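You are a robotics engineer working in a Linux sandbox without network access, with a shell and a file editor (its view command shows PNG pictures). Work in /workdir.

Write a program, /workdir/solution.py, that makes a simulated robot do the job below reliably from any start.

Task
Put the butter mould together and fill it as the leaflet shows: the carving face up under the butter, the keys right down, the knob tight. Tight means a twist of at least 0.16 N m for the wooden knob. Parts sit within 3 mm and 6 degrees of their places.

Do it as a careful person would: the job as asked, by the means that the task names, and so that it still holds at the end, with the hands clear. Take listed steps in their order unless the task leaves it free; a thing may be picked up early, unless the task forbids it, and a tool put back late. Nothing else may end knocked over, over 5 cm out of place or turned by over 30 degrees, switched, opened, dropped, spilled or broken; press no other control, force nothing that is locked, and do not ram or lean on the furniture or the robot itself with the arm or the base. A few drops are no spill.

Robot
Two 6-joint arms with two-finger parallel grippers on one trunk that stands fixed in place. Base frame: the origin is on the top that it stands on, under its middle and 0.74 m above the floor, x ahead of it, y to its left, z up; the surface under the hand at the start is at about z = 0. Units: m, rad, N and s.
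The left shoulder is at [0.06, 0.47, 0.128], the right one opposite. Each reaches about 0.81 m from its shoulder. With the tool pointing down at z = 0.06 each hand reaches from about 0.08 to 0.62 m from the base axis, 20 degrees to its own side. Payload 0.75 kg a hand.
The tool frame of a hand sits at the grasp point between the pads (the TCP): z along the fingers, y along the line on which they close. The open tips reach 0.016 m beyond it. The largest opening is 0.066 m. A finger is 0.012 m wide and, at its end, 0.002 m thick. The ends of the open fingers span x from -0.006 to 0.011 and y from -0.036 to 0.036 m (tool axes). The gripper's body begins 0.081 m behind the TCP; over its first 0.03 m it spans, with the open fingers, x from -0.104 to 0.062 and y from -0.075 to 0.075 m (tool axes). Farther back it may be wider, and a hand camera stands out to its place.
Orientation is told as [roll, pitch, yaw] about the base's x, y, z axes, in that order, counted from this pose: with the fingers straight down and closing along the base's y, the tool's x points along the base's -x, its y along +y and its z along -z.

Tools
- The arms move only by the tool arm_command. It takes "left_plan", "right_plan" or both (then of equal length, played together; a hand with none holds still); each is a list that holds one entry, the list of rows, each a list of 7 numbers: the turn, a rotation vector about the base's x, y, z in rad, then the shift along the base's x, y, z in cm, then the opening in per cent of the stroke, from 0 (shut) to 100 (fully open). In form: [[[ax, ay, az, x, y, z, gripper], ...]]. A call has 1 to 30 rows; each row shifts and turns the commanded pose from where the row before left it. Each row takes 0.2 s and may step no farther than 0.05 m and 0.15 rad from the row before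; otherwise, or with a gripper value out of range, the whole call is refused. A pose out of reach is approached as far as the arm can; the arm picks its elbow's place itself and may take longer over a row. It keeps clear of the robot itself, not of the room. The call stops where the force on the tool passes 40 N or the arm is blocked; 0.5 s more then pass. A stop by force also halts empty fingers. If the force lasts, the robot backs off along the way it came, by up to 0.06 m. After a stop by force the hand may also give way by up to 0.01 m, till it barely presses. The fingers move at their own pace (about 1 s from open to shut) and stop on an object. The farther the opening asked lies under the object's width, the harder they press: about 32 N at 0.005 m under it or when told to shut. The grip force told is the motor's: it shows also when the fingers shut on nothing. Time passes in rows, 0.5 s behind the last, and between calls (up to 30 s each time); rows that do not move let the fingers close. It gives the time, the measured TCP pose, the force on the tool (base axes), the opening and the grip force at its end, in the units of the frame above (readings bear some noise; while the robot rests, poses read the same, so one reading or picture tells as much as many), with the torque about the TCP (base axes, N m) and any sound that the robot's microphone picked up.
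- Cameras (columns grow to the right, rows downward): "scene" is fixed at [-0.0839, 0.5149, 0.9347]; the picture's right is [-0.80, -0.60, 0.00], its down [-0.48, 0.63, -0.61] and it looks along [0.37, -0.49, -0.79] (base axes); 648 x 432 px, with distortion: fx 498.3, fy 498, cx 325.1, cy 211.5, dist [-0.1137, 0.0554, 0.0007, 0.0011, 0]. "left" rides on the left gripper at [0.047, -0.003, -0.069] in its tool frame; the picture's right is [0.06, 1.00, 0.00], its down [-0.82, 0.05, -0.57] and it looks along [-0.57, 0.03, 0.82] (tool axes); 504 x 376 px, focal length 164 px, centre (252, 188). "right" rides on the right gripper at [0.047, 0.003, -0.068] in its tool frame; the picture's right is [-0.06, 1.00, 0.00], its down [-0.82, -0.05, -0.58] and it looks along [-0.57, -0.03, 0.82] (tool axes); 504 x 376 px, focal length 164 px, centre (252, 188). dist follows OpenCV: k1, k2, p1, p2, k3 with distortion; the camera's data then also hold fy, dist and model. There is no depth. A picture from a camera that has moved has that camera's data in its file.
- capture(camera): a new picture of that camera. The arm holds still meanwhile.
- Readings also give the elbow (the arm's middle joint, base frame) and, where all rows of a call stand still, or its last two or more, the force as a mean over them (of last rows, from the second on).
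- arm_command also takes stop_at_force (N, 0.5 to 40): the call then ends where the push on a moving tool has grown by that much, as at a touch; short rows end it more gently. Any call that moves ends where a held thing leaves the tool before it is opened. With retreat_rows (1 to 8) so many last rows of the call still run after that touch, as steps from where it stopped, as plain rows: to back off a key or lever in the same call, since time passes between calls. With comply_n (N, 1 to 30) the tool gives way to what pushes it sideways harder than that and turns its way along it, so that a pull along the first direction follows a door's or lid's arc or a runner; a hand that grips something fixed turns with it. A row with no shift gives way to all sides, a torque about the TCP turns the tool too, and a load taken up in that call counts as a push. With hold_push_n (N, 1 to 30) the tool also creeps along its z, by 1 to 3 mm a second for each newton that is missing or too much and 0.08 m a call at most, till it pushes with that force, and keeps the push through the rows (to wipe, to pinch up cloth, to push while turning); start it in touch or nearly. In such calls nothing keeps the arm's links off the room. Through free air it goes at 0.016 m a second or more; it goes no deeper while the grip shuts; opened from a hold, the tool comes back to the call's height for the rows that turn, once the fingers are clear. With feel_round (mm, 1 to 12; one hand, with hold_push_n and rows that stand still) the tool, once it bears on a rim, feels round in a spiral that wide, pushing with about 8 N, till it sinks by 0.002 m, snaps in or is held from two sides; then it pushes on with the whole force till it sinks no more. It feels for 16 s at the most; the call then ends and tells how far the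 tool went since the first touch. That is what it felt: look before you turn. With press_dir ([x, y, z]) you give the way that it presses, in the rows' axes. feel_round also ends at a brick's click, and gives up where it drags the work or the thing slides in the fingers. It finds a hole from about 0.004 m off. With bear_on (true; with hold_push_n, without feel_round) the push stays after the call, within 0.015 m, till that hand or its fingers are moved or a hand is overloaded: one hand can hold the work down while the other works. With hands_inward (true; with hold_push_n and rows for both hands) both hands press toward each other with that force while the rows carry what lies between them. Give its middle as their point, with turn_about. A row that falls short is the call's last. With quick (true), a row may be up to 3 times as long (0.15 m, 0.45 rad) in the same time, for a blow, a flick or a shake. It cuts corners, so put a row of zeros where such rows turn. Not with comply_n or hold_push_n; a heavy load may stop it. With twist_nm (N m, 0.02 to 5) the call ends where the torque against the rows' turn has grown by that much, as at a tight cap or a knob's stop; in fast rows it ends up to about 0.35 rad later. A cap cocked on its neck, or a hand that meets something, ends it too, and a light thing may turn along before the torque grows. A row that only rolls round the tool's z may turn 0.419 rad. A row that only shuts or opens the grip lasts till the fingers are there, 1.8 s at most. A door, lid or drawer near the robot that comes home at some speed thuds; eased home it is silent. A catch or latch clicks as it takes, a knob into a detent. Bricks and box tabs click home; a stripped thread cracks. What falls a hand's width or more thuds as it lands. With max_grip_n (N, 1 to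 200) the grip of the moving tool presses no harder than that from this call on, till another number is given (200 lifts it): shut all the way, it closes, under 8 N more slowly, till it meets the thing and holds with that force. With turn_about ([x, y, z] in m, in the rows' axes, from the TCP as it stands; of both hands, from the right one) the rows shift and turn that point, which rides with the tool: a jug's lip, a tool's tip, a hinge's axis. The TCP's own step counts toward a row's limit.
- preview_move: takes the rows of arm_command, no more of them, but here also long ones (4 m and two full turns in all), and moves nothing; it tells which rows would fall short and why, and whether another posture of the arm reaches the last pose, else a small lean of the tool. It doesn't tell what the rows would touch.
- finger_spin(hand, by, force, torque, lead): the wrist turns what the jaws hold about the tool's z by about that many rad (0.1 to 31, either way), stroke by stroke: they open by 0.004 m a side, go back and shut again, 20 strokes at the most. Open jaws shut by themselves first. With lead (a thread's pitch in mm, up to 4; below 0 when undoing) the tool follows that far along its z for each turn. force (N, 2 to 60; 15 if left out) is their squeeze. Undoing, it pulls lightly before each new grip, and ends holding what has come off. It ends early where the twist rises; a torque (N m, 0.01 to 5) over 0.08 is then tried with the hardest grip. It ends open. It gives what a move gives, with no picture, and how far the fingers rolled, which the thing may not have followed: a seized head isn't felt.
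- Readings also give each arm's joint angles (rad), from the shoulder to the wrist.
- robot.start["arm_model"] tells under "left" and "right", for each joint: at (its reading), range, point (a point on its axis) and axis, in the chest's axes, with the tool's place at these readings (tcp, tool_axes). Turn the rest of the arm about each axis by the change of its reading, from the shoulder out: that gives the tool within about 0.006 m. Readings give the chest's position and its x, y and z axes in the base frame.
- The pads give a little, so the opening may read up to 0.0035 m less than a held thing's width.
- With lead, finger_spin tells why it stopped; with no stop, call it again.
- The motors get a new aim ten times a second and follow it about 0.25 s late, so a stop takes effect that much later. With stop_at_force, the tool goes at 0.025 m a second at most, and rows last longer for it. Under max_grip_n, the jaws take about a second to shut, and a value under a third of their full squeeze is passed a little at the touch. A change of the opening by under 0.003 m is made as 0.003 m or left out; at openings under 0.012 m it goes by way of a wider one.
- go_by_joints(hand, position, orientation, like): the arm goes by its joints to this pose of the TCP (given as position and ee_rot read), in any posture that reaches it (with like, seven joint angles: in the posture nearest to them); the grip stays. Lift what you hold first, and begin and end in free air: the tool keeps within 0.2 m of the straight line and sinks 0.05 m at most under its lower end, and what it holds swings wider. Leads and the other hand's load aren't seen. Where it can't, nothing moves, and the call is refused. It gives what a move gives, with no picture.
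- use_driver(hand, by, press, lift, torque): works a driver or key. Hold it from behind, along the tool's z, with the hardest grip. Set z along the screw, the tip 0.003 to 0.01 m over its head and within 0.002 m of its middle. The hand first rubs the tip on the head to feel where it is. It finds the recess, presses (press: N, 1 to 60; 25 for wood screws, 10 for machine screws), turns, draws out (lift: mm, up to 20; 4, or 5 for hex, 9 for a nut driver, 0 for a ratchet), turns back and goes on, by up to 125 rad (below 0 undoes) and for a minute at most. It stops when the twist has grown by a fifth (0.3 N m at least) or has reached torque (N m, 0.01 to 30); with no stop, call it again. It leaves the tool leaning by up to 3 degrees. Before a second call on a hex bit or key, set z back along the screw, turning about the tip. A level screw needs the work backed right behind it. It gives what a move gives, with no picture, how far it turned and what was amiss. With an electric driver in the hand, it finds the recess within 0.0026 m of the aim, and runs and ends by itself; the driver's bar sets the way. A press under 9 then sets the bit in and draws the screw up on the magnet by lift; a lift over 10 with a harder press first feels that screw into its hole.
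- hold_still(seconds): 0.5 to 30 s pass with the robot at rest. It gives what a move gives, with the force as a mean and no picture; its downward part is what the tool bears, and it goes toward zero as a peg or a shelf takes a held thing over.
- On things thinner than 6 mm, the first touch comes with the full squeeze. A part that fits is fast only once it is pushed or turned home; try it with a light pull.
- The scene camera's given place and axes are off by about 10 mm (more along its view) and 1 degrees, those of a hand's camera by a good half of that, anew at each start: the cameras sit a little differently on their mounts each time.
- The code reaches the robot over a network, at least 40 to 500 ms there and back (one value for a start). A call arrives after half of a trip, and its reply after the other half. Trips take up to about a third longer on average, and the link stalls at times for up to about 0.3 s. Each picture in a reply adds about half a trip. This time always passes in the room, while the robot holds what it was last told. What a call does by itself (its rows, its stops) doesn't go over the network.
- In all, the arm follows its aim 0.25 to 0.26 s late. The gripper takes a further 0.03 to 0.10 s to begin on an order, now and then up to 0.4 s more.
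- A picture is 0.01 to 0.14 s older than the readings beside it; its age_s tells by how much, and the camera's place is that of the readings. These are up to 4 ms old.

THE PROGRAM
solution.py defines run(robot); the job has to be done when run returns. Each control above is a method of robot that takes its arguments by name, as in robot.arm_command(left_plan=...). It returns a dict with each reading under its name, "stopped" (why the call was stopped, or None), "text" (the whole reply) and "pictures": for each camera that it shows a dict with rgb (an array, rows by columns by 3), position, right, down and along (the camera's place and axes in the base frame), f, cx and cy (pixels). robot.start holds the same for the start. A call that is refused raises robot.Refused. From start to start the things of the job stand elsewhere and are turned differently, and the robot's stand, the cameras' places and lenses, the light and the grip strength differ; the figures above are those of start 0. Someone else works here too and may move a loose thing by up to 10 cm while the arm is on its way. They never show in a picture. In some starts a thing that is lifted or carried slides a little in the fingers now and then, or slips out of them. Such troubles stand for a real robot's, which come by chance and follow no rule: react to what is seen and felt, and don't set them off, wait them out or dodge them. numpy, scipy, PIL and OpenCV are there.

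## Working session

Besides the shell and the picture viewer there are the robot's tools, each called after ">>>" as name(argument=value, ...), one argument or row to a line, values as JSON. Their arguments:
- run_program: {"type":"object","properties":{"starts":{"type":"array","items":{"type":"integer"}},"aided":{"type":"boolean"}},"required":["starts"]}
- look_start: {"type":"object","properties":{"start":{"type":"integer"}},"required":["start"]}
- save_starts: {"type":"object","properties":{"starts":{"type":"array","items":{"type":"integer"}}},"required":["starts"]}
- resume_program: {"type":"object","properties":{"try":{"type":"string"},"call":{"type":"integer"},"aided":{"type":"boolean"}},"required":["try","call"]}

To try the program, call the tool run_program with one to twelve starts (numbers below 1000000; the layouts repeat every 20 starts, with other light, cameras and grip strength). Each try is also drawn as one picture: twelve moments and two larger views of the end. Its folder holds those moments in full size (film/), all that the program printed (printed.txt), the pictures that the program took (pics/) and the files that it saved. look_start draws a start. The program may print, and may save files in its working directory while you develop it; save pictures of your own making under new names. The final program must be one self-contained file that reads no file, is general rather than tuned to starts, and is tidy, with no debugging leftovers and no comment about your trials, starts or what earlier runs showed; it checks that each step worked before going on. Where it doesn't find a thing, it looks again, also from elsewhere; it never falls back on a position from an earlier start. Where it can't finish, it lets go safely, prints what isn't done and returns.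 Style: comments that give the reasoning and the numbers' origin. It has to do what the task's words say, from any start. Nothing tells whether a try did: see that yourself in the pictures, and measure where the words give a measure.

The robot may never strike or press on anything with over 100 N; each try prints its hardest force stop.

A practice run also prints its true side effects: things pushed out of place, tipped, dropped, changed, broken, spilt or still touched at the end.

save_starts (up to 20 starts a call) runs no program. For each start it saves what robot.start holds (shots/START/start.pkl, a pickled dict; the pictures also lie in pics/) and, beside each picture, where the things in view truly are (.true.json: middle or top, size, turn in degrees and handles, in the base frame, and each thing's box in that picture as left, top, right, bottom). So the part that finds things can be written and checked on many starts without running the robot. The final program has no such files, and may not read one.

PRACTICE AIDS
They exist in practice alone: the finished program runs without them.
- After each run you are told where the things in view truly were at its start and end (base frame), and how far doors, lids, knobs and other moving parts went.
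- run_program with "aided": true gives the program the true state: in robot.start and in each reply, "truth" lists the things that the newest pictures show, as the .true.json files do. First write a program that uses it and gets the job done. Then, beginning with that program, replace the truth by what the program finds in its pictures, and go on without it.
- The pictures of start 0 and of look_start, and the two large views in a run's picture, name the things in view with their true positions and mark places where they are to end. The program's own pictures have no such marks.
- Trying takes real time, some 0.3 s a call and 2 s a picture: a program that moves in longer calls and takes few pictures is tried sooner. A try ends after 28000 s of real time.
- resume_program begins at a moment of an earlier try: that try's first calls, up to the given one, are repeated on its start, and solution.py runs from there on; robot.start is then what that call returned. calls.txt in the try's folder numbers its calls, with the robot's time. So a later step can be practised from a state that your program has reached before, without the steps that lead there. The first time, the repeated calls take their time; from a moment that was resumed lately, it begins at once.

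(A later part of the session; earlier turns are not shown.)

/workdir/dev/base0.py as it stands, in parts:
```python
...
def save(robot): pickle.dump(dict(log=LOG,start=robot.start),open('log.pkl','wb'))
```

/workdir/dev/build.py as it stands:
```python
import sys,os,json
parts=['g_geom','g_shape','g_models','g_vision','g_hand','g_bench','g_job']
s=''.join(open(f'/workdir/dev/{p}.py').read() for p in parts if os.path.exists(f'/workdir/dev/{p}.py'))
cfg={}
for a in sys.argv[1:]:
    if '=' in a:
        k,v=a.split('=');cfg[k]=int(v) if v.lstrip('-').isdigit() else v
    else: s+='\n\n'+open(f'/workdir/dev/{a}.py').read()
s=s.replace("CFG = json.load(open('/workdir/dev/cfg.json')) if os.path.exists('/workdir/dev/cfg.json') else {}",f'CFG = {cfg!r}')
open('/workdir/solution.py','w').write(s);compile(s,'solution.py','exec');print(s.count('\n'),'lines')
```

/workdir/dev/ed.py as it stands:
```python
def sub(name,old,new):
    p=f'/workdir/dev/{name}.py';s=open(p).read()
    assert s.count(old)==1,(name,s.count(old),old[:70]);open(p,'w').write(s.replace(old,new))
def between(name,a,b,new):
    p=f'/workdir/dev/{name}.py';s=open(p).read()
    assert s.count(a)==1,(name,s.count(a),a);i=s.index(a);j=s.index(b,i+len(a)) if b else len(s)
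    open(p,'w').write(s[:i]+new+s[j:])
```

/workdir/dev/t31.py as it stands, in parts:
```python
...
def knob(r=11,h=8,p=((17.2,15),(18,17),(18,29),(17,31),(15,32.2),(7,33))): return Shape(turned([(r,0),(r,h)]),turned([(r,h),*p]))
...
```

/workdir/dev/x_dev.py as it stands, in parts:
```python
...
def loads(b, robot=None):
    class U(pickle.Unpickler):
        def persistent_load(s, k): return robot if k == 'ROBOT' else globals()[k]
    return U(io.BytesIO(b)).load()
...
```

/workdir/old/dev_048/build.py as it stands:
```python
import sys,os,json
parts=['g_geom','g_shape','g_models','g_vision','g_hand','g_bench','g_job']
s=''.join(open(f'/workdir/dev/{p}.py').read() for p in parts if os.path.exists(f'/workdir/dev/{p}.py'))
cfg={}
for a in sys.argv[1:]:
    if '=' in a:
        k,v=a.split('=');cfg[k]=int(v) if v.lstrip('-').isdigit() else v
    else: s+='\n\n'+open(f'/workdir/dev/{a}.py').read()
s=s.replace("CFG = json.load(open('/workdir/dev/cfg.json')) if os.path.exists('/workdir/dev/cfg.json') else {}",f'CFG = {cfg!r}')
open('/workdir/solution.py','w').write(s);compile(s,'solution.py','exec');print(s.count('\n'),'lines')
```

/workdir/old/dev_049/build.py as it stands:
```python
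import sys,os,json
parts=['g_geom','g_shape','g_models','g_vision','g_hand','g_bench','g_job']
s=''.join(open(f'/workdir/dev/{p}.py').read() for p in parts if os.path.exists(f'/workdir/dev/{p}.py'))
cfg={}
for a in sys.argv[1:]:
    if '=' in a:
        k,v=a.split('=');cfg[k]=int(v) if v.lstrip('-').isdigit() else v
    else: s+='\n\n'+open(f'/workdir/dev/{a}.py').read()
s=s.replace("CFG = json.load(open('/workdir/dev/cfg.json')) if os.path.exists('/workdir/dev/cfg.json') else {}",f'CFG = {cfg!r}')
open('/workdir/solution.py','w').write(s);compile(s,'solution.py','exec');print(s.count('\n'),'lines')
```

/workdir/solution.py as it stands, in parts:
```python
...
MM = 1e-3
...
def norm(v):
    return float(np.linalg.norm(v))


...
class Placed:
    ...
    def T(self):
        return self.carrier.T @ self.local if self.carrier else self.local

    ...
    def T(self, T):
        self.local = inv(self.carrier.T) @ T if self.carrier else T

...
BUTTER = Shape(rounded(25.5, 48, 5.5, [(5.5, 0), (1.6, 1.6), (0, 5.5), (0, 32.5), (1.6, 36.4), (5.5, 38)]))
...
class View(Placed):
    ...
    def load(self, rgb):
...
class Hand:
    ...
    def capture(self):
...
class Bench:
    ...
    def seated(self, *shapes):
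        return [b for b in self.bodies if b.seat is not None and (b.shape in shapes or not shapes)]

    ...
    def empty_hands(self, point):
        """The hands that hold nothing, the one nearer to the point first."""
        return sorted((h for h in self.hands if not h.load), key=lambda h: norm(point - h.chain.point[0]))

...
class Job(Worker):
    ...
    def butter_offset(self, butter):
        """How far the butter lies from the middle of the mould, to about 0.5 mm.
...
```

>>> run_program(
  starts=[200,201,202,203,204,205,206,207,208,209],
)

```text
start 200: the program ran to its end; ended at 1604 s after 792 calls; force stops 0; side effects: none; picture: runs/062_start200/film.png
truly, at the start (base frame, m): mould plinth middle [0.335, -0.085, 0.011], turned -90.0 degrees; end board middle [0.302, 0.15, 0.045], turned -90.0 degrees; side board middle [0.262, 0.28, 0.041], turned -90.0 degrees; end board middle [0.157, 0.078, 0.035], turned -81.0 degrees; side board middle [0.347, 0.28, 0.041], turned -90.0 degrees; walnut key middle [0.25, -0.255, 0.046], turned -90.0 degrees; walnut key middle [0.25, -0.315, 0.046], turned -90.0 degrees; walnut key middle [0.25, -0.375, 0.046], turned -90.0 degrees; walnut key middle [0.25, -0.435, 0.046], turned -90.0 degrees; carved block middle [0.497, 0.34, 0.016], turned -54.0 degrees; butter block middle [0.365, -0.295, 0.029], turned -90.0 degrees; presser plate middle [0.462, -0.497, 0.032], turned -163.0 degrees; wooden knob middle [0.472, -0.36, 0.027], turned -90.0 degrees; mould board middle [0.362, 0.21, 0.011], turned -90.0 degrees; butter board middle [0.362, -0.38, 0.016], turned -90.0 degrees; butter mould leaflet middle [0.638, -0.063, 0.133], turned -90.0 degrees
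truly, at the end (base frame, m): mould plinth middle [0.334, -0.084, 0.011], turned -89.0 degrees; end board middle [0.334, -0.143, 0.049], turned -90.0 degrees; side board middle [0.369, -0.083, 0.053], turned -90.0 degrees; end board middle [0.333, -0.025, 0.049], turned -90.0 degrees; side board middle [0.299, -0.083, 0.053], turned -90.0 degrees; walnut key middle [0.384, -0.025, 0.066], turned -90.0 degrees; walnut key middle [0.283, -0.025, 0.066], turned 90.0 degrees; walnut key middle [0.384, -0.143, 0.066], turned -90.0 degrees; walnut key middle [0.283, -0.142, 0.066], turned 90.0 degrees; carved block middle [0.334, -0.084, 0.028], turned 90.0 degrees; butter block middle [0.334, -0.084, 0.053], turned -90.0 degrees; presser plate middle [0.334, -0.083, 0.094], turned 89.0 degrees; wooden knob middle [0.334, -0.083, 0.121], turned -155.0 degrees; butter board middle [0.362, -0.38, 0.016], turned -90.0 degrees; mould board middle [0.362, 0.21, 0.011], turned -90.0 degrees
Trouble: the mould is not as it was.
Trouble: the end board is not to be seen in the mould.
The mould is together and filled, and the knob is tight.

start 201: the program ran to its end; ended at 1381 s after 726 calls; force stops 0; side effects: none; picture: runs/062_start201/film.png
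truly, at the start (base frame, m): mould plinth middle [0.335, 0.015, 0.011], turned -90.0 degrees; end board middle [0.302, 0.25, 0.045], turned -90.0 degrees; side board middle [0.262, 0.38, 0.041], turned -90.0 degrees; end board middle [0.302, 0.18, 0.045], turned -90.0 degrees; side board middle [0.347, 0.38, 0.041], turned -90.0 degrees; walnut key middle [0.25, -0.155, 0.046], turned -90.0 degrees; walnut key middle [0.25, -0.215, 0.046], turned -90.0 degrees; walnut key middle [0.25, -0.275, 0.046], turned -90.0 degrees; walnut key middle [0.25, -0.335, 0.046], turned -90.0 degrees; carved block middle [0.453, 0.277, 0.016], turned 24.0 degrees; butter block middle [0.365, -0.195, 0.029], turned -90.0 degrees; presser plate middle [0.334, -0.331, 0.032], turned -70.0 degrees; wooden knob middle [0.472, -0.26, 0.027], turned -90.0 degrees; butter board middle [0.362, -0.28, 0.016], turned -90.0 degrees; mould board middle [0.362, 0.31, 0.011], turned -90.0 degrees; butter mould leaflet middle [0.636, 0.022, 0.133], turned -90.0 degrees
truly, at the end (base frame, m): mould plinth middle [0.335, 0.014, 0.011], turned -90.0 degrees; end board middle [0.335, -0.045, 0.049], turned -91.0 degrees; side board middle [0.37, 0.014, 0.053], turned -91.0 degrees; end board middle [0.335, 0.073, 0.049], turned -91.0 degrees; side board middle [0.301, 0.014, 0.053], turned -91.0 degrees; walnut key middle [0.386, 0.073, 0.066], turned -91.0 degrees; walnut key middle [0.285, 0.073, 0.066], turned 89.0 degrees; walnut key middle [0.385, -0.045, 0.066], turned -91.0 degrees; walnut key middle [0.284, -0.044, 0.066], turned 88.0 degrees; presser plate middle [0.335, 0.014, 0.094], turned -92.0 degrees; wooden knob middle [0.335, 0.014, 0.121], turned 105.0 degrees; butter board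 middle [0.362, -0.28, 0.016], turned -90.0 degrees; mould board middle [0.362, 0.31, 0.011], turned -90.0 degrees
The mould is together and filled, and the knob is tight.

start 202: the program ran to its end; ended at 1400 s after 710 calls; force stops 0; side effects: none; picture: runs/062_start202/film.png
truly, at the start (base frame, m): mould plinth middle [0.335, 0.015, 0.011], turned -90.0 degrees; end board middle [0.305, 0.32, 0.045], turned 179.0 degrees; side board middle [0.262, 0.38, 0.041], turned -90.0 degrees; end board middle [0.302, 0.18, 0.045], turned -90.0 degrees; side board middle [0.347, 0.38, 0.041], turned -90.0 degrees; walnut key middle [0.251, -0.155, 0.046], turned -90.0 degrees; walnut key middle [0.25, -0.215, 0.046], turned -90.0 degrees; walnut key middle [0.25, -0.275, 0.046], turned -90.0 degrees; walnut key middle [0.25, -0.335, 0.046], turned -90.0 degrees; carved block middle [0.481, 0.382, 0.016], turned -48.0 degrees; butter block middle [0.365, -0.195, 0.029], turned -90.0 degrees; presser plate middle [0.459, -0.379, 0.032], turned -164.0 degrees; wooden knob middle [0.44, -0.26, 0.027], turned 25.0 degrees; mould board middle [0.362, 0.31, 0.011], turned -90.0 degrees; butter board middle [0.362, -0.28, 0.016], turned -90.0 degrees; butter mould leaflet middle [0.635, 0.015, 0.133], turned -90.0 degrees
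truly, at the end (base frame, m): mould plinth middle [0.335, 0.016, 0.011], turned -90.0 degrees; end board middle [0.334, -0.043, 0.049], turned -91.0 degrees; side board middle [0.369, 0.015, 0.053], turned -91.0 degrees; end board middle [0.335, 0.075, 0.049], turned -91.0 degrees; side board middle [0.3, 0.016, 0.053], turned -91.0 degrees; walnut key middle [0.386, 0.074, 0.066], turned -91.0 degrees; walnut key middle [0.285, 0.075, 0.066], turned 90.0 degrees; walnut key middle [0.384, -0.044, 0.066], turned -91.0 degrees; walnut key middle [0.283, -0.042, 0.066], turned 89.0 degrees; presser plate middle [0.334, 0.016, 0.094], turned -92.0 degrees; wooden knob middle [0.334, 0.016, 0.121], turned -145.0 degrees; mould board middle [0.361, 0.31, 0.011], turned -90.0 degrees; butter board middle [0.361, -0.28, 0.016], turned -90.0 degrees
The mould is together and filled, and the knob is tight.

start 203: the program ran to its end; ended at 1353 s after 743 calls; force stops 0; side effects: none; picture: runs/062_start203/film.png
truly, at the start (base frame, m): mould plinth middle [0.335, 0.015, 0.011], turned -90.0 degrees; end board middle [0.302, 0.25, 0.045], turned -90.0 degrees; side board middle [0.262, 0.38, 0.041], turned -90.0 degrees; end board middle [0.218, 0.166, 0.045], turned -91.0 degrees; side board middle [0.347, 0.38, 0.041], turned -90.0 degrees; walnut key middle [0.251, -0.155, 0.046], turned -90.0 degrees; walnut key middle [0.25, -0.215, 0.046], turned -90.0 degrees; walnut key middle [0.25, -0.275, 0.046], turned -90.0 degrees; walnut key middle [0.25, -0.335, 0.046], turned -90.0 degrees; carved block middle [0.488, 0.328, 0.016], turned 37.0 degrees; butter block middle [0.463, -0.162, 0.029], turned 114.0 degrees; presser plate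 middle [0.389, -0.431, 0.032], turned -168.0 degrees; wooden knob middle [0.472, -0.26, 0.027], turned -90.0 degrees; mould board middle [0.362, 0.31, 0.011], turned -90.0 degrees; butter board middle [0.362, -0.28, 0.016], turned -90.0 degrees; butter mould leaflet middle [0.635, 0.015, 0.133], turned -90.0 degrees
truly, at the end (base frame, m): mould plinth middle [0.335, 0.016, 0.011], turned -90.0 degrees; end board middle [0.334, -0.044, 0.049], turned -91.0 degrees; side board middle [0.37, 0.015, 0.053], turned -91.0 degrees; end board middle [0.335, 0.074, 0.049], turned -91.0 degrees; side board middle [0.3, 0.016, 0.053], turned -91.0 degrees; walnut key middle [0.386, 0.074, 0.066], turned -91.0 degrees; walnut key middle [0.285, 0.075, 0.066], turned 89.0 degrees; walnut key middle [0.384, -0.044, 0.066], turned -91.0 degrees; walnut key middle [0.283, -0.043, 0.066], turned 89.0 degrees; presser plate middle [0.335, 0.016, 0.094], turned -92.0 degrees; wooden knob middle [0.335, 0.016, 0.121], turned 45.0 degrees; mould board middle [0.362, 0.31, 0.011], turned -90.0 degrees; butter board middle [0.362, -0.28, 0.016], turned -90.0 degrees
The mould is together and filled, and the knob is tight.

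start 204: the program ran to its end; ended at 1240 s after 698 calls; force stops 0; side effects: none; picture: runs/062_start204/film.png
truly, at the start (base frame, m): mould plinth middle [0.335, 0.015, 0.011], turned -90.0 degrees; end board middle [0.302, 0.25, 0.045], turned -90.0 degrees; side board middle [0.262, 0.38, 0.041], turned -90.0 degrees; end board middle [0.302, 0.345, 0.045], turned -3.0 degrees; side board middle [0.347, 0.38, 0.041], turned -90.0 degrees; walnut key middle [0.251, -0.155, 0.046], turned -90.0 degrees; walnut key middle [0.25, -0.215, 0.046], turned -90.0 degrees; walnut key middle [0.25, -0.275, 0.046], turned -90.0 degrees; walnut key middle [0.25, -0.335, 0.046], turned -90.0 degrees; carved block middle [0.479, 0.311, 0.016], turned -25.0 degrees; butter block middle [0.422, -0.161, 0.029], turned 15.0 degrees; presser plate middle [0.502, -0.324, 0.032], turned -180.0 degrees; wooden knob middle [0.472, -0.26, 0.027], turned -90.0 degrees; butter board middle [0.362, -0.28, 0.016], turned -90.0 degrees; mould board middle [0.362, 0.31, 0.011], turned -90.0 degrees; butter mould leaflet middle [0.635, 0.015, 0.133], turned -90.0 degrees
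truly, at the end (base frame, m): mould plinth middle [0.335, 0.014, 0.011], turned -90.0 degrees; end board middle [0.335, -0.046, 0.049], turned -90.0 degrees; side board middle [0.37, 0.013, 0.053], turned -91.0 degrees; end board middle [0.336, 0.072, 0.049], turned 90.0 degrees; side board middle [0.3, 0.013, 0.053], turned -91.0 degrees; walnut key middle [0.386, 0.072, 0.066], turned -91.0 degrees; walnut key middle [0.285, 0.072, 0.066], turned 89.0 degrees; walnut key middle [0.385, -0.047, 0.066], turned -90.0 degrees; walnut key middle [0.284, -0.046, 0.066], turned 90.0 degrees; presser plate middle [0.335, 0.012, 0.094], turned -92.0 degrees; wooden knob middle [0.335, 0.012, 0.121], turned 95.0 degrees; mould board middle [0.362, 0.31, 0.011], turned -90.0 degrees; butter board middle [0.362, -0.28, 0.016], turned -90.0 degrees
The mould is together and filled, and the knob is tight.

start 205: the program ran to its end; ended at 1273 s after 681 calls; force stops 0; side effects: none; picture: runs/062_start205/film.png
truly, at the start (base frame, m): mould plinth middle [0.335, 0.015, 0.011], turned -90.0 degrees; end board middle [0.301, 0.412, 0.045], turned 2.0 degrees; side board middle [0.262, 0.38, 0.041], turned -90.0 degrees; end board middle [0.302, 0.18, 0.045], turned -90.0 degrees; side board middle [0.347, 0.38, 0.041], turned -90.0 degrees; walnut key middle [0.251, -0.155, 0.046], turned -90.0 degrees; walnut key middle [0.25, -0.215, 0.046], turned -90.0 degrees; walnut key middle [0.25, -0.275, 0.046], turned -90.0 degrees; walnut key middle [0.25, -0.335, 0.046], turned -90.0 degrees; carved block middle [0.482, 0.341, 0.016], turned 61.0 degrees; butter block middle [0.472, -0.088, 0.027], turned 88.0 degrees; presser plate middle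 [0.385, -0.388, 0.032], turned -15.0 degrees; wooden knob middle [0.472, -0.26, 0.027], turned -90.0 degrees; butter board middle [0.362, -0.28, 0.016], turned -90.0 degrees; mould board middle [0.362, 0.31, 0.011], turned -90.0 degrees; butter mould leaflet middle [0.635, 0.015, 0.133], turned -90.0 degrees
truly, at the end (base frame, m): mould plinth middle [0.335, 0.015, 0.011], turned -90.0 degrees; end board middle [0.335, -0.044, 0.049], turned -90.0 degrees; side board middle [0.37, 0.016, 0.053], turned -90.0 degrees; end board middle [0.335, 0.074, 0.049], turned -90.0 degrees; side board middle [0.3, 0.016, 0.053], turned -90.0 degrees; walnut key middle [0.386, 0.074, 0.066], turned -90.0 degrees; walnut key middle [0.285, 0.075, 0.066], turned 90.0 degrees; walnut key middle [0.385, -0.044, 0.066], turned -90.0 degrees; walnut key middle [0.284, -0.043, 0.066], turned 90.0 degrees; butter block middle [0.334, 0.014, 0.053], turned 90.0 degrees; presser plate middle [0.336, 0.016, 0.094], turned 89.0 degrees; wooden knob middle [0.336, 0.016, 0.121], turned 98.0 degrees; mould board middle [0.362, 0.31, 0.011], turned -90.0 degrees; butter board middle [0.362, -0.28, 0.016], turned -90.0 degrees
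The mould is together and filled, and the knob is tight.

start 206: the program ran to its end; ended at 1283 s after 678 calls; force stops 0; side effects: none; picture: runs/062_start206/film.png
truly, at the start (base frame, m): mould plinth middle [0.335, 0.015, 0.011], turned -90.0 degrees; end board middle [0.302, 0.25, 0.045], turned -90.0 degrees; side board middle [0.262, 0.38, 0.041], turned -90.0 degrees; end board middle [0.302, 0.18, 0.045], turned -90.0 degrees; side board middle [0.347, 0.38, 0.041], turned -90.0 degrees; walnut key middle [0.251, -0.155, 0.046], turned -90.0 degrees; walnut key middle [0.25, -0.215, 0.046], turned -90.0 degrees; walnut key middle [0.25, -0.275, 0.046], turned -90.0 degrees; walnut key middle [0.25, -0.335, 0.046], turned -90.0 degrees; carved block middle [0.506, 0.388, 0.016], turned -148.0 degrees; butter block middle [0.428, -0.164, 0.029], turned -70.0 degrees; presser plate middle [0.502, -0.345, 0.032], turned 24.0 degrees; wooden knob middle [0.472, -0.26, 0.027], turned -90.0 degrees; mould board middle [0.362, 0.31, 0.011], turned -90.0 degrees; butter board middle [0.362, -0.28, 0.016], turned -90.0 degrees; butter mould leaflet middle [0.635, 0.015, 0.133], turned -90.0 degrees
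truly, at the end (base frame, m): mould plinth middle [0.334, 0.016, 0.011], turned -90.0 degrees; end board middle [0.334, -0.043, 0.049], turned -91.0 degrees; side board middle [0.369, 0.016, 0.053], turned -91.0 degrees; end board middle [0.335, 0.075, 0.049], turned -91.0 degrees; side board middle [0.3, 0.017, 0.053], turned -91.0 degrees; walnut key middle [0.385, 0.075, 0.066], turned -91.0 degrees; walnut key middle [0.285, 0.075, 0.066], turned 90.0 degrees; walnut key middle [0.384, -0.043, 0.066], turned -91.0 degrees; walnut key middle [0.284, -0.042, 0.066], turned 89.0 degrees; butter block middle [0.335, 0.015, 0.053], turned -90.0 degrees; presser plate middle [0.336, 0.017, 0.094], turned 89.0 degrees; wooden knob middle [0.336, 0.017, 0.121], turned 89.0 degrees; butter board middle [0.362, -0.28, 0.016], turned -90.0 degrees; mould board middle [0.362, 0.31, 0.011], turned -90.0 degrees
The mould is together and filled, and the knob is tight.

start 207: the program ran to its end; ended at 1435 s after 676 calls; force stops 0; side effects: none; picture: runs/062_start207/film.png
truly, at the start (base frame, m): mould plinth middle [0.335, -0.085, 0.011], turned -90.0 degrees; end board middle [0.302, 0.15, 0.045], turned -90.0 degrees; side board middle [0.262, 0.28, 0.041], turned -90.0 degrees; end board middle [0.302, 0.08, 0.045], turned -90.0 degrees; side board middle [0.347, 0.28, 0.041], turned -90.0 degrees; walnut key middle [0.251, -0.255, 0.046], turned -90.0 degrees; walnut key middle [0.25, -0.315, 0.046], turned -90.0 degrees; walnut key middle [0.25, -0.375, 0.046], turned -90.0 degrees; walnut key middle [0.25, -0.435, 0.046], turned -90.0 degrees; carved block middle [0.45, 0.304, 0.016], turned 81.0 degrees; butter block middle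 [0.344, -0.247, 0.029], turned -18.0 degrees; presser plate middle [0.374, -0.519, 0.032], turned -103.0 degrees; wooden knob middle [0.396, -0.359, 0.027], turned 143.0 degrees; mould board middle [0.362, 0.21, 0.011], turned -90.0 degrees; butter board middle [0.362, -0.38, 0.016], turned -90.0 degrees; butter mould leaflet middle [0.635, -0.085, 0.133], turned -90.0 degrees
truly, at the end (base frame, m): mould plinth middle [0.335, -0.084, 0.011], turned -90.0 degrees; end board middle [0.335, -0.143, 0.049], turned -90.0 degrees; side board middle [0.37, -0.084, 0.053], turned -90.0 degrees; end board middle [0.335, -0.025, 0.049], turned -91.0 degrees; side board middle [0.3, -0.083, 0.053], turned -90.0 degrees; walnut key middle [0.386, -0.025, 0.066], turned -91.0 degrees; walnut key middle [0.285, -0.024, 0.066], turned 90.0 degrees; walnut key middle [0.385, -0.143, 0.066], turned -90.0 degrees; walnut key middle [0.284, -0.142, 0.066], turned 90.0 degrees; carved block middle [0.335, -0.084, 0.028], turned -90.0 degrees; butter block middle [0.334, -0.084, 0.053], turned -90.0 degrees; presser plate middle [0.335, -0.083, 0.094], turned -92.0 degrees; wooden knob middle [0.335, -0.083, 0.121], turned 83.0 degrees; butter board middle [0.362, -0.38, 0.016], turned -90.0 degrees; mould board middle [0.362, 0.21, 0.011], turned -90.0 degrees
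The mould is together and filled, and the knob is tight.

start 208: the program ran to its end; ended at 1515 s after 761 calls; force stops 0; side effects: none; picture: runs/062_start208/film.png
truly, at the start (base frame, m): mould plinth middle [0.335, 0.015, 0.011], turned -90.0 degrees; end board middle [0.302, 0.25, 0.045], turned -90.0 degrees; side board middle [0.262, 0.38, 0.041], turned -90.0 degrees; end board middle [0.293, 0.161, 0.045], turned -104.0 degrees; side board middle [0.347, 0.38, 0.041], turned -90.0 degrees; walnut key middle [0.251, -0.155, 0.046], turned -90.0 degrees; walnut key middle [0.25, -0.215, 0.046], turned -90.0 degrees; walnut key middle [0.25, -0.275, 0.046], turned -90.0 degrees; walnut key middle [0.25, -0.335, 0.046], turned -90.0 degrees; carved block middle [0.449, 0.244, 0.016], turned -61.0 degrees; butter block middle [0.371, -0.163, 0.029], turned 2.0 degrees; presser plate middle [0.361, -0.32, 0.032], turned 25.0 degrees; wooden knob middle [0.455, -0.267, 0.027], turned -52.0 degrees; butter board middle [0.362, -0.28, 0.016], turned -90.0 degrees; mould board middle [0.362, 0.31, 0.011], turned -90.0 degrees; butter mould leaflet middle [0.635, 0.015, 0.133], turned -90.0 degrees
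truly, at the end (base frame, m): mould plinth middle [0.334, 0.018, 0.011], turned -91.0 degrees; end board middle [0.333, -0.04, 0.049], turned -91.0 degrees; side board middle [0.369, 0.018, 0.053], turned -91.0 degrees; end board middle [0.335, 0.077, 0.049], turned -91.0 degrees; side board middle [0.3, 0.02, 0.053], turned -91.0 degrees; walnut key middle [0.386, 0.077, 0.066], turned -91.0 degrees; walnut key middle [0.285, 0.078, 0.066], turned 89.0 degrees; walnut key middle [0.384, -0.041, 0.066], turned -91.0 degrees; walnut key middle [0.283, -0.04, 0.066], turned 89.0 degrees; butter block middle [0.334, 0.018, 0.053], turned 89.0 degrees; presser plate middle [0.335, 0.019, 0.094], turned 88.0 degrees; wooden knob middle [0.335, 0.019, 0.12], turned 92.0 degrees; mould board middle [0.362, 0.31, 0.011], turned -90.0 degrees; butter board middle [0.362, -0.28, 0.016], turned -90.0 degrees
The mould is together and filled, and the knob is tight.

start 209: the program ran to its end; ended at 1195 s after 649 calls; force stops 0; side effects: none; picture: runs/062_start209/film.png
truly, at the start (base frame, m): mould plinth middle [0.335, -0.085, 0.011], turned -90.0 degrees; end board middle [0.302, 0.15, 0.045], turned -90.0 degrees; side board middle [0.262, 0.28, 0.041], turned -90.0 degrees; end board middle [0.22, 0.358, 0.045], turned 173.0 degrees; side board middle [0.347, 0.28, 0.041], turned -90.0 degrees; walnut key middle [0.251, -0.255, 0.046], turned -90.0 degrees; walnut key middle [0.25, -0.315, 0.046], turned -90.0 degrees; walnut key middle [0.25, -0.375, 0.046], turned -90.0 degrees; walnut key middle [0.25, -0.435, 0.046], turned -90.0 degrees; carved block middle [0.455, 0.205, 0.016], turned -96.0 degrees; butter block middle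 [0.464, -0.269, 0.029], turned 92.0 degrees; presser plate middle [0.328, -0.543, 0.032], turned -115.0 degrees; wooden knob middle [0.386, -0.362, 0.027], turned 60.0 degrees; mould board middle [0.362, 0.21, 0.011], turned -90.0 degrees; butter board middle [0.362, -0.38, 0.016], turned -90.0 degrees; butter mould leaflet middle [0.635, -0.085, 0.133], turned -90.0 degrees
truly, at the end (base frame, m): mould plinth middle [0.334, -0.083, 0.011], turned -90.0 degrees; end board middle [0.334, -0.141, 0.049], turned -90.0 degrees; side board middle [0.369, -0.082, 0.053], turned -90.0 degrees; end board middle [0.335, -0.023, 0.049], turned 90.0 degrees; side board middle [0.3, -0.082, 0.053], turned -90.0 degrees; walnut key middle [0.385, -0.023, 0.066], turned -91.0 degrees; walnut key middle [0.285, -0.023, 0.066], turned 90.0 degrees; walnut key middle [0.385, -0.142, 0.066], turned -91.0 degrees; walnut key middle [0.284, -0.141, 0.066], turned 90.0 degrees; carved block middle [0.335, -0.082, 0.028], turned -90.0 degrees; butter block middle [0.336, -0.082, 0.053], turned 89.0 degrees; presser plate middle [0.334, -0.082, 0.094], turned -92.0 degrees; wooden knob middle [0.334, -0.082, 0.121], turned -3.0 degrees; butter board middle [0.361, -0.38, 0.016], turned -90.0 degrees; mould board middle [0.361, 0.21, 0.011], turned -90.0 degrees
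The mould is together and filled, and the knob is tight.
```

```bash
cd /workdir; cmp solution.py old/final_062.py && echo same; python3 dev/vb.py 062; for s in 201 202 203 204; do echo $s $(tail -6 runs/062_start$s/calls.txt | tr -s ' ' | cut -c1-40 | tr '\n' ';'); done
cat > dev/probe_end.py <<'E'
def run(robot):
    def listed(reply):
        t = {x["name"]: x for x in reply.get("truth", [])}
        if "butter block" in t:
            print([(n, t[n]["centre"], t[n]["yaw"], t[n]["tilt"]) for n in ("mould plinth", "butter block", "carved block") if n in t])
        return "butter block" in t
    s = robot.start
    if listed(s):
        return
    side = min(("left", "right"), key=lambda h: abs(s[h + "_position"][1] - 0.015))
    for step in ([0, 0, 0], [1, 0, 0], [1, 0, 0], [1, 0, 0], [1, 0, 0], [1, 0, 0], [1, 0, 0], [-3, 3, 0], [0, -3, 0], [0, -3, 0], [-4, 0, 0], [-2, 3, 0]):
        robot.arm_command(**{side + "_plan": [[[0, 0, 0, *step, 100]]]})
        if listed(robot.capture(camera=side)):
            return
    print("butter not seen")
E
```

```text
same
201 721 1369.6 s arm_command;722 1371.7 s arm_command;723 1371.9 s capture;724 1374.3 s arm_command;725 1374.5 s capture;726 1380.9 s arm_command;
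202 705 1389.2 s arm_command;706 1391.3 s arm_command;707 1391.5 s capture;708 1393.7 s arm_command;709 1394.0 s capture;710 1400.2 s arm_command;
203 738 1340.1 s arm_command;739 1342.1 s arm_command;740 1342.2 s capture;741 1347.1 s arm_command;742 1347.2 s capture;743 1353.3 s arm_command;
204 693 1229.9 s arm_command;694 1231.8 s arm_command;695 1231.9 s capture;696 1234.3 s arm_command;697 1234.4 s capture;698 1240.4 s arm_command;
```

View /workdir/pics/a.png

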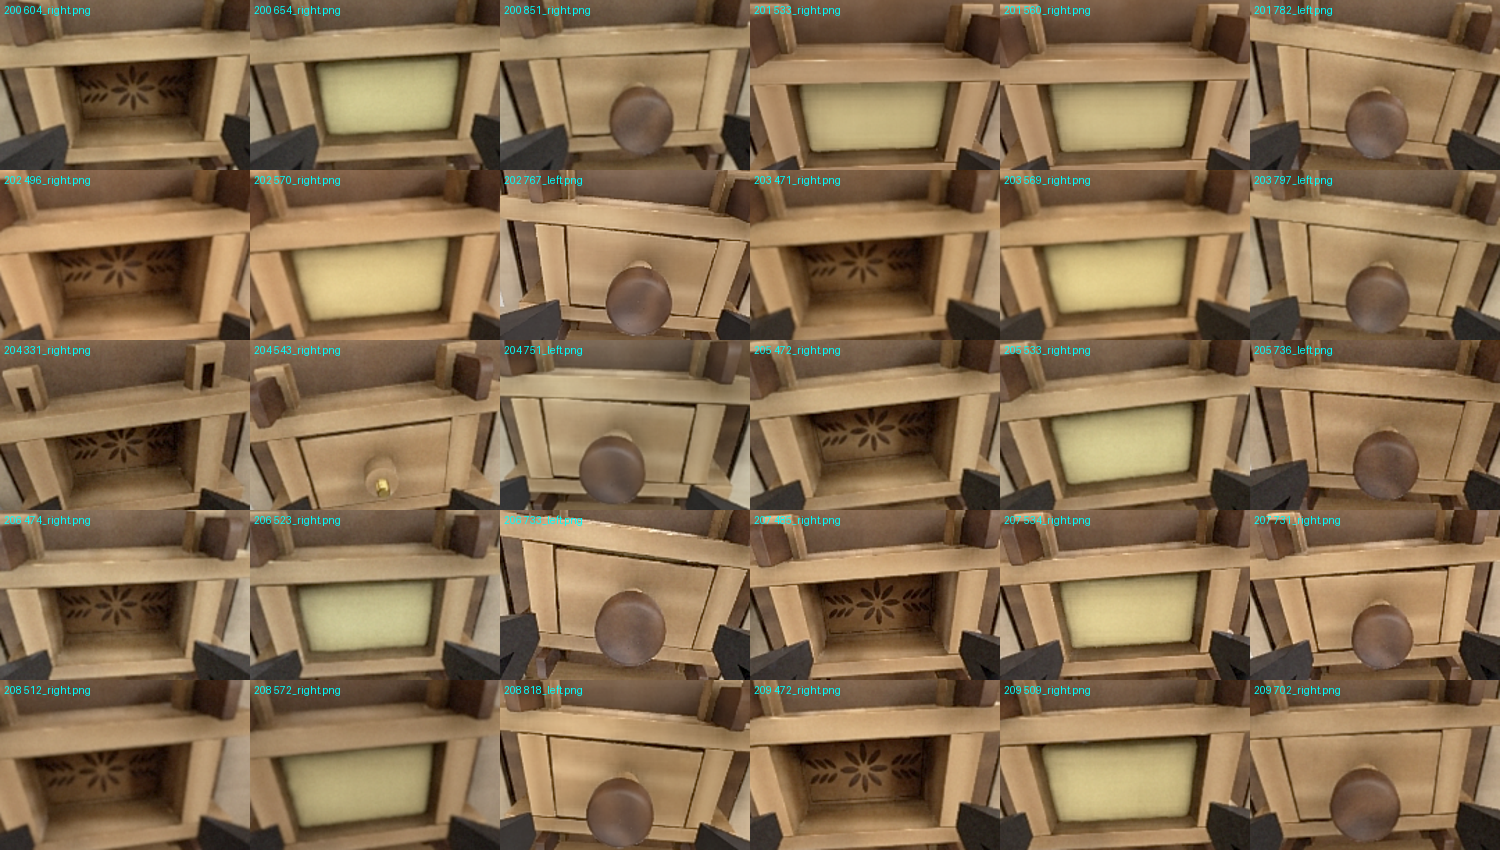

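```bash
cd /workdir; python3 - <<'E'
import glob,json,numpy as np
from PIL import Image,ImageDraw
num=lambda f:int(f.split('/')[-1].split('_')[0])
def frames(s,a,b):
    fs=sorted([f for f in glob.glob(f'runs/062_start{s}/pics/*.png') if 'scene' not in f],key=num)
    J=[json.load(open(f[:-3]+'json')) for f in fs];end=np.array(J[-1]['position'])
    return [f for f,j in zip(fs,J) if np.linalg.norm(np.array(j['position'])-end)<0.09 and j['right'][1]>0.9 and a<num(f)<b]
sel=frames(201,400,530)[-2:]+frames(204,440,540)[-2:]
W,H=300,205;im=Image.new('RGB',(W*4,H))
for i,f in enumerate(sel):
    p=Image.open(f).convert('RGB').crop((132,42,372,206)).resize((W,H),Image.BICUBIC).point(lambda v:255*(v/255)**0.75)
    ImageDraw.Draw(p).text((4,4),f[14:17]+' '+f.split('/')[-1],fill=(0,255,255));im.paste(p,(i*W,0))
im.save('pics/b062.png')
E
cp dev/probe_end.py solution.py
```

```text
(no output)
```

>>> resume_program(
  try="062_start201",
  call=725,
  aided=true,
)

```text
start 201: the program ran to its end; ended at 1375 s after 0 calls; force stops 0; side effects: none; picture: runs/063_start201/film.png
truly, at the start (base frame, m): mould plinth middle [0.335, 0.015, 0.011], turned -90.0 degrees; end board middle [0.302, 0.25, 0.045], turned -90.0 degrees; side board middle [0.262, 0.38, 0.041], turned -90.0 degrees; end board middle [0.302, 0.18, 0.045], turned -90.0 degrees; side board middle [0.347, 0.38, 0.041], turned -90.0 degrees; walnut key middle [0.25, -0.155, 0.046], turned -90.0 degrees; walnut key middle [0.25, -0.215, 0.046], turned -90.0 degrees; walnut key middle [0.25, -0.275, 0.046], turned -90.0 degrees; walnut key middle [0.25, -0.335, 0.046], turned -90.0 degrees; carved block middle [0.453, 0.277, 0.016], turned 24.0 degrees; butter block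 middle [0.365, -0.195, 0.029], turned -90.0 degrees; presser plate middle [0.334, -0.331, 0.032], turned -70.0 degrees; wooden knob middle [0.472, -0.26, 0.027], turned -90.0 degrees; butter board middle [0.362, -0.28, 0.016], turned -90.0 degrees; mould board middle [0.362, 0.31, 0.011], turned -90.0 degrees; butter mould leaflet middle [0.636, 0.022, 0.133], turned -90.0 degrees
truly, at the end (base frame, m): mould plinth middle [0.335, 0.014, 0.011], turned -90.0 degrees; end board middle [0.335, -0.045, 0.049], turned -91.0 degrees; side board middle [0.37, 0.014, 0.053], turned -91.0 degrees; end board middle [0.335, 0.073, 0.049], turned -91.0 degrees; side board middle [0.301, 0.014, 0.053], turned -91.0 degrees; walnut key middle [0.386, 0.073, 0.066], turned -91.0 degrees; walnut key middle [0.285, 0.073, 0.066], turned 89.0 degrees; walnut key middle [0.385, -0.045, 0.066], turned -91.0 degrees; walnut key middle [0.284, -0.044, 0.066], turned 88.0 degrees; presser plate middle [0.335, 0.014, 0.094], turned -92.0 degrees; wooden knob middle [0.335, 0.014, 0.121], turned 105.0 degrees; butter board middle [0.362, -0.28, 0.016], turned -90.0 degrees; butter mould leaflet middle [0.636, 0.022, 0.133], turned -90.0 degrees; mould board middle [0.362, 0.31, 0.011], turned -90.0 degrees
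[('mould plinth', [0.335, 0.014, 0.011], -90.0, 0), ('butter block', [0.335, 0.013, 0.053], -90.0, 0), ('carved block', [0.336, 0.014, 0.028], 90.0, 0)]
```

>>> resume_program(
  try="062_start202",
  call=709,
  aided=true,
)

```text
start 202: the program ran to its end; ended at 1394 s after 0 calls; force stops 0; side effects: none; picture: runs/064_start202/film.png
truly, at the start (base frame, m): mould plinth middle [0.335, 0.015, 0.011], turned -90.0 degrees; end board middle [0.305, 0.32, 0.045], turned 179.0 degrees; side board middle [0.262, 0.38, 0.041], turned -90.0 degrees; end board middle [0.302, 0.18, 0.045], turned -90.0 degrees; side board middle [0.347, 0.38, 0.041], turned -90.0 degrees; walnut key middle [0.251, -0.155, 0.046], turned -90.0 degrees; walnut key middle [0.25, -0.215, 0.046], turned -90.0 degrees; walnut key middle [0.25, -0.275, 0.046], turned -90.0 degrees; walnut key middle [0.25, -0.335, 0.046], turned -90.0 degrees; carved block middle [0.481, 0.382, 0.016], turned -48.0 degrees; butter block middle [0.365, -0.195, 0.029], turned -90.0 degrees; presser plate middle [0.459, -0.379, 0.032], turned -164.0 degrees; wooden knob middle [0.44, -0.26, 0.027], turned 25.0 degrees; mould board middle [0.362, 0.31, 0.011], turned -90.0 degrees; butter board middle [0.362, -0.28, 0.016], turned -90.0 degrees; butter mould leaflet middle [0.635, 0.015, 0.133], turned -90.0 degrees
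truly, at the end (base frame, m): mould plinth middle [0.335, 0.016, 0.011], turned -90.0 degrees; end board middle [0.334, -0.043, 0.049], turned -91.0 degrees; side board middle [0.369, 0.015, 0.053], turned -91.0 degrees; end board middle [0.335, 0.075, 0.049], turned -91.0 degrees; side board middle [0.3, 0.016, 0.053], turned -91.0 degrees; walnut key middle [0.386, 0.074, 0.066], turned -91.0 degrees; walnut key middle [0.285, 0.075, 0.066], turned 90.0 degrees; walnut key middle [0.384, -0.044, 0.066], turned -91.0 degrees; walnut key middle [0.283, -0.042, 0.066], turned 89.0 degrees; presser plate middle [0.334, 0.016, 0.094], turned -92.0 degrees; wooden knob middle [0.334, 0.016, 0.121], turned -145.0 degrees; butter board middle [0.361, -0.28, 0.016], turned -90.0 degrees; butter mould leaflet middle [0.635, 0.015, 0.133], turned -90.0 degrees; mould board middle [0.361, 0.31, 0.011], turned -90.0 degrees
[('mould plinth', [0.335, 0.016, 0.011], -90.0, 0), ('butter block', [0.333, 0.014, 0.053], -90.0, 0), ('carved block', [0.335, 0.015, 0.028], 90.0, 0)]
```

>>> resume_program(
  try="062_start203",
  call=742,
  aided=true,
)

```text
start 203: the program ran to its end; ended at 1347 s after 0 calls; force stops 0; side effects: none; picture: runs/065_start203/film.png
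truly, at the start (base frame, m): mould plinth middle [0.335, 0.015, 0.011], turned -90.0 degrees; end board middle [0.302, 0.25, 0.045], turned -90.0 degrees; side board middle [0.262, 0.38, 0.041], turned -90.0 degrees; end board middle [0.218, 0.166, 0.045], turned -91.0 degrees; side board middle [0.347, 0.38, 0.041], turned -90.0 degrees; walnut key middle [0.251, -0.155, 0.046], turned -90.0 degrees; walnut key middle [0.25, -0.215, 0.046], turned -90.0 degrees; walnut key middle [0.25, -0.275, 0.046], turned -90.0 degrees; walnut key middle [0.25, -0.335, 0.046], turned -90.0 degrees; carved block middle [0.488, 0.328, 0.016], turned 37.0 degrees; butter block middle [0.463, -0.162, 0.029], turned 114.0 degrees; presser plate middle [0.389, -0.431, 0.032], turned -168.0 degrees; wooden knob middle [0.472, -0.26, 0.027], turned -90.0 degrees; mould board middle [0.362, 0.31, 0.011], turned -90.0 degrees; butter board middle [0.362, -0.28, 0.016], turned -90.0 degrees; butter mould leaflet middle [0.635, 0.015, 0.133], turned -90.0 degrees
truly, at the end (base frame, m): mould plinth middle [0.335, 0.016, 0.011], turned -90.0 degrees; end board middle [0.334, -0.044, 0.049], turned -91.0 degrees; side board middle [0.37, 0.015, 0.053], turned -91.0 degrees; end board middle [0.335, 0.074, 0.049], turned -91.0 degrees; side board middle [0.3, 0.016, 0.053], turned -91.0 degrees; walnut key middle [0.386, 0.074, 0.066], turned -91.0 degrees; walnut key middle [0.285, 0.075, 0.066], turned 89.0 degrees; walnut key middle [0.384, -0.044, 0.066], turned -91.0 degrees; walnut key middle [0.283, -0.043, 0.066], turned 89.0 degrees; presser plate middle [0.335, 0.016, 0.094], turned -92.0 degrees; wooden knob middle [0.335, 0.016, 0.121], turned 45.0 degrees; butter board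 middle [0.362, -0.28, 0.016], turned -90.0 degrees; butter mould leaflet middle [0.635, 0.015, 0.133], turned -90.0 degrees; mould board middle [0.362, 0.31, 0.011], turned -90.0 degrees
[('mould plinth', [0.335, 0.016, 0.011], -90.0, 0), ('butter block', [0.333, 0.014, 0.053], 90.0, 0), ('carved block', [0.335, 0.015, 0.028], 90.0, 0)]
```

>>> resume_program(
  try="062_start204",
  call=697,
  aided=true,
)

```text
start 204: the program ran to its end; ended at 1234 s after 0 calls; force stops 0; side effects: none; picture: runs/066_start204/film.png
truly, at the start (base frame, m): mould plinth middle [0.335, 0.015, 0.011], turned -90.0 degrees; end board middle [0.302, 0.25, 0.045], turned -90.0 degrees; side board middle [0.262, 0.38, 0.041], turned -90.0 degrees; end board middle [0.302, 0.345, 0.045], turned -3.0 degrees; side board middle [0.347, 0.38, 0.041], turned -90.0 degrees; walnut key middle [0.251, -0.155, 0.046], turned -90.0 degrees; walnut key middle [0.25, -0.215, 0.046], turned -90.0 degrees; walnut key middle [0.25, -0.275, 0.046], turned -90.0 degrees; walnut key middle [0.25, -0.335, 0.046], turned -90.0 degrees; carved block middle [0.479, 0.311, 0.016], turned -25.0 degrees; butter block middle [0.422, -0.161, 0.029], turned 15.0 degrees; presser plate middle [0.502, -0.324, 0.032], turned -180.0 degrees; wooden knob middle [0.472, -0.26, 0.027], turned -90.0 degrees; butter board middle [0.362, -0.28, 0.016], turned -90.0 degrees; mould board middle [0.362, 0.31, 0.011], turned -90.0 degrees; butter mould leaflet middle [0.635, 0.015, 0.133], turned -90.0 degrees
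truly, at the end (base frame, m): mould plinth middle [0.335, 0.014, 0.011], turned -90.0 degrees; end board middle [0.335, -0.046, 0.049], turned -90.0 degrees; side board middle [0.37, 0.013, 0.053], turned -91.0 degrees; end board middle [0.336, 0.072, 0.049], turned 90.0 degrees; side board middle [0.3, 0.013, 0.053], turned -91.0 degrees; walnut key middle [0.386, 0.072, 0.066], turned -91.0 degrees; walnut key middle [0.285, 0.072, 0.066], turned 89.0 degrees; walnut key middle [0.385, -0.047, 0.066], turned -90.0 degrees; walnut key middle [0.284, -0.046, 0.066], turned 90.0 degrees; presser plate middle [0.335, 0.012, 0.094], turned -92.0 degrees; wooden knob middle [0.335, 0.012, 0.121], turned 95.0 degrees; butter mould leaflet middle [0.635, 0.015, 0.133], turned -90.0 degrees; butter board middle [0.362, -0.28, 0.016], turned -90.0 degrees; mould board middle [0.362, 0.31, 0.011], turned -90.0 degrees
[('mould plinth', [0.335, 0.014, 0.011], -90.0, 0), ('butter block', [0.336, 0.012, 0.053], 90.0, 0), ('carved block', [0.336, 0.013, 0.028], -90.0, 0)]
```

```bash
cd /workdir; cp old/final_062.py solution.py; cmp solution.py runs/062_start200/solution.py && echo "restored: same as the tested file"
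```

```text
restored: same as the tested file
```

View /workdir/pics/b062.png

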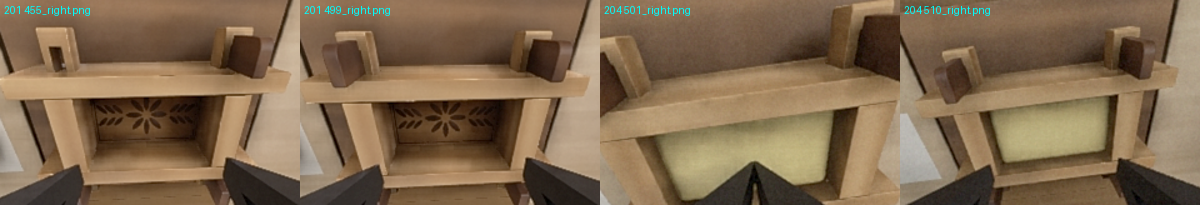

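```bash
cd /workdir; cmp solution.py old/final_062.py && echo same; cat > dev/bt5.py <<'E'
import glob,re,sys,numpy as np
exec(open('/workdir/dev/lib.py').read())
rows={'left':[],'right':[]}
for d in sorted(sum([glob.glob(f'/workdir/runs/{r}_*') for r in sys.argv[1:]],[])):
    try: V=loads(open(d+'/views.pkl','rb').read())
    except Exception: continue
    est=[l for l in open(d+'/log.txt') if 'butter est' in l]
    if not est: continue
    e0=np.array([float(x) for x in re.findall(r'-?\d+\.?\d*',est[-1].split('butter est')[1])[:2]])
    end=[];side=None
    for e in V:
        t={x['name']:x for x in e['truth'] or []}
        if e['label'].startswith('knob'):
            side=e['side']
            if 'butter block' in t and 'mould plinth' in t: end.append((np.array(t['butter block']['centre'])-t['mould plinth']['centre'])[:2]*1000);y=t['mould plinth']['centre'][1]
    if end: rows[side].append((*e0,*np.mean(end[-4:],0),y))
for s,R in rows.items():
    R=np.array(R);D=R[:,2:4]-R[:,:2]
    print(s,len(R),'plinth y',R[:,4].min(),R[:,4].max(),'| end minus last estimate: mean',D.mean(0).round(2),'sd',D.std(0).round(2),'| end mean',R[:,2:4].mean(0).round(2),'sd',R[:,2:4].std(0).round(2))
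    for a in (0,0.5,1): print('   aim',a,'sorted worst',np.sort(np.linalg.norm(R[:,2:4]+[0,a*(1 if s=='left' else -1)],axis=1))[::-1][:6].round(1))
E
python3 dev/bt5.py 052 054 055 057 058 061; grep -n "def empty_hands" -A5 dev/g_bench.py; grep -n "self.sign" dev/g_hand.py | head -2; grep -n "def centre_butter" -A16 dev/g_job.py
```

```text
same
left 32 plinth y 0.012 0.067 | end minus last estimate: mean [ 0.07 -1.26] sd [0.71 0.85] | end mean [ 0.23 -1.08] sd [1.03 0.81]
   aim 0 sorted worst [2.7 2.5 2.5 2.3 2.3 2.2]
   aim 0.5 sorted worst [2.5 2.4 2.1 2.1 2.1 2.1]
   aim 1 sorted worst [2.6 2.2 2.1 2.  2.  2. ]
right 20 plinth y -0.09 -0.071 | end minus last estimate: mean [0.34 0.59] sd [1.05 1.01] | end mean [0.33 0.84] sd [1.12 0.92]
   aim 0 sorted worst [3.9 2.9 2.2 2.2 2.  2. ]
   aim 0.5 sorted worst [3.6 2.5 2.1 1.8 1.8 1.8]
   aim 1 sorted worst [3.4 2.5 2.2 1.8 1.6 1.4]
136:    def empty_hands(self, point):
137-        """The hands that hold nothing, the one nearer to the point first."""
138-        return sorted((h for h in self.hands if not h.load), key=lambda h: norm(point - h.chain.point[0]))
139-
140-    @staticmethod
141-    def room(hand, T, opening, bodies):
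19:        self.sign = 1 if side == "left" else -1
519:    def centre_butter(self):
520-        """The butter bounces as it lands, and has more than 3 mm of play.
521-
522-        Screwing on the knob may drag it by 1.5 mm, so it is brought well within the 3 mm allowed if it can be.
523-        """
524-        butter = self.seated(BUTTER)[0]
525-        for limit in (1.4, 1.4, 1.7, 2, 2.5, 3):
526-            miss = -self.butter_offset(butter)
527-            if norm(miss) < limit * MM:
528-                self.centred = True
529-                return
530-            self.drag(apply(butter.T, 38 * MM * Z), self.plinth.T[:3, :3] @ miss)
531-        raise Trouble("the butter does not lie in the middle of the mould")
532-
533-    def butter_offset(self, butter):
534-        """How far the butter lies from the middle of the mould, to about 0.5 mm.
535-
```

```bash
cd /workdir; python3 - <<'E'
exec(open('/workdir/dev/ed.py').read())
sub('g_job','''        Screwing on the knob may drag it by 1.5 mm, so it is brought well within the 3 mm allowed if it can be.
        """
        butter = self.seated(BUTTER)[0]
''','''        The nearer arm will drag it away by 0.9 mm, give or take as much, as it screws on the knob. So the
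        butter is laid that far toward this arm, and as exactly as a few tries allow.
        """
        butter = self.seated(BUTTER)[0]
        aim = self.empty_hands(butter.T[:3, 3])[0].sign * 0.9 * MM * Y
''')
sub('g_job','''            miss = -self.butter_offset(butter)
''','''            miss = aim - self.butter_offset(butter)
''')
E
python3 dev/build.py; awk 'length>120' solution.py | wc -l; diff old/final_062.py solution.py; python3 -B -c "
import importlib.util as u;s=u.spec_from_file_location('s','solution.py');m=u.module_from_spec(s);s.loader.exec_module(m);print('imports')"; mkdir -p old/dev_067; cp dev/g_*.py old/dev_067/; cp solution.py old/final_067.py
```

```text
2078 lines
0
1867c1867,1868
<         Screwing on the knob may drag it by 1.5 mm, so it is brought well within the 3 mm allowed if it can be.
---
>         The nearer arm will drag it away by 0.9 mm, give or take as much, as it screws on the knob. So the
>         butter is laid that far toward this arm, and as exactly as a few tries allow.
1869a1871
>         aim = self.empty_hands(butter.T[:3, 3])[0].sign * 0.9 * MM * Y
1871c1873
<             miss = -self.butter_offset(butter)
---
>             miss = aim - self.butter_offset(butter)
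imports
```

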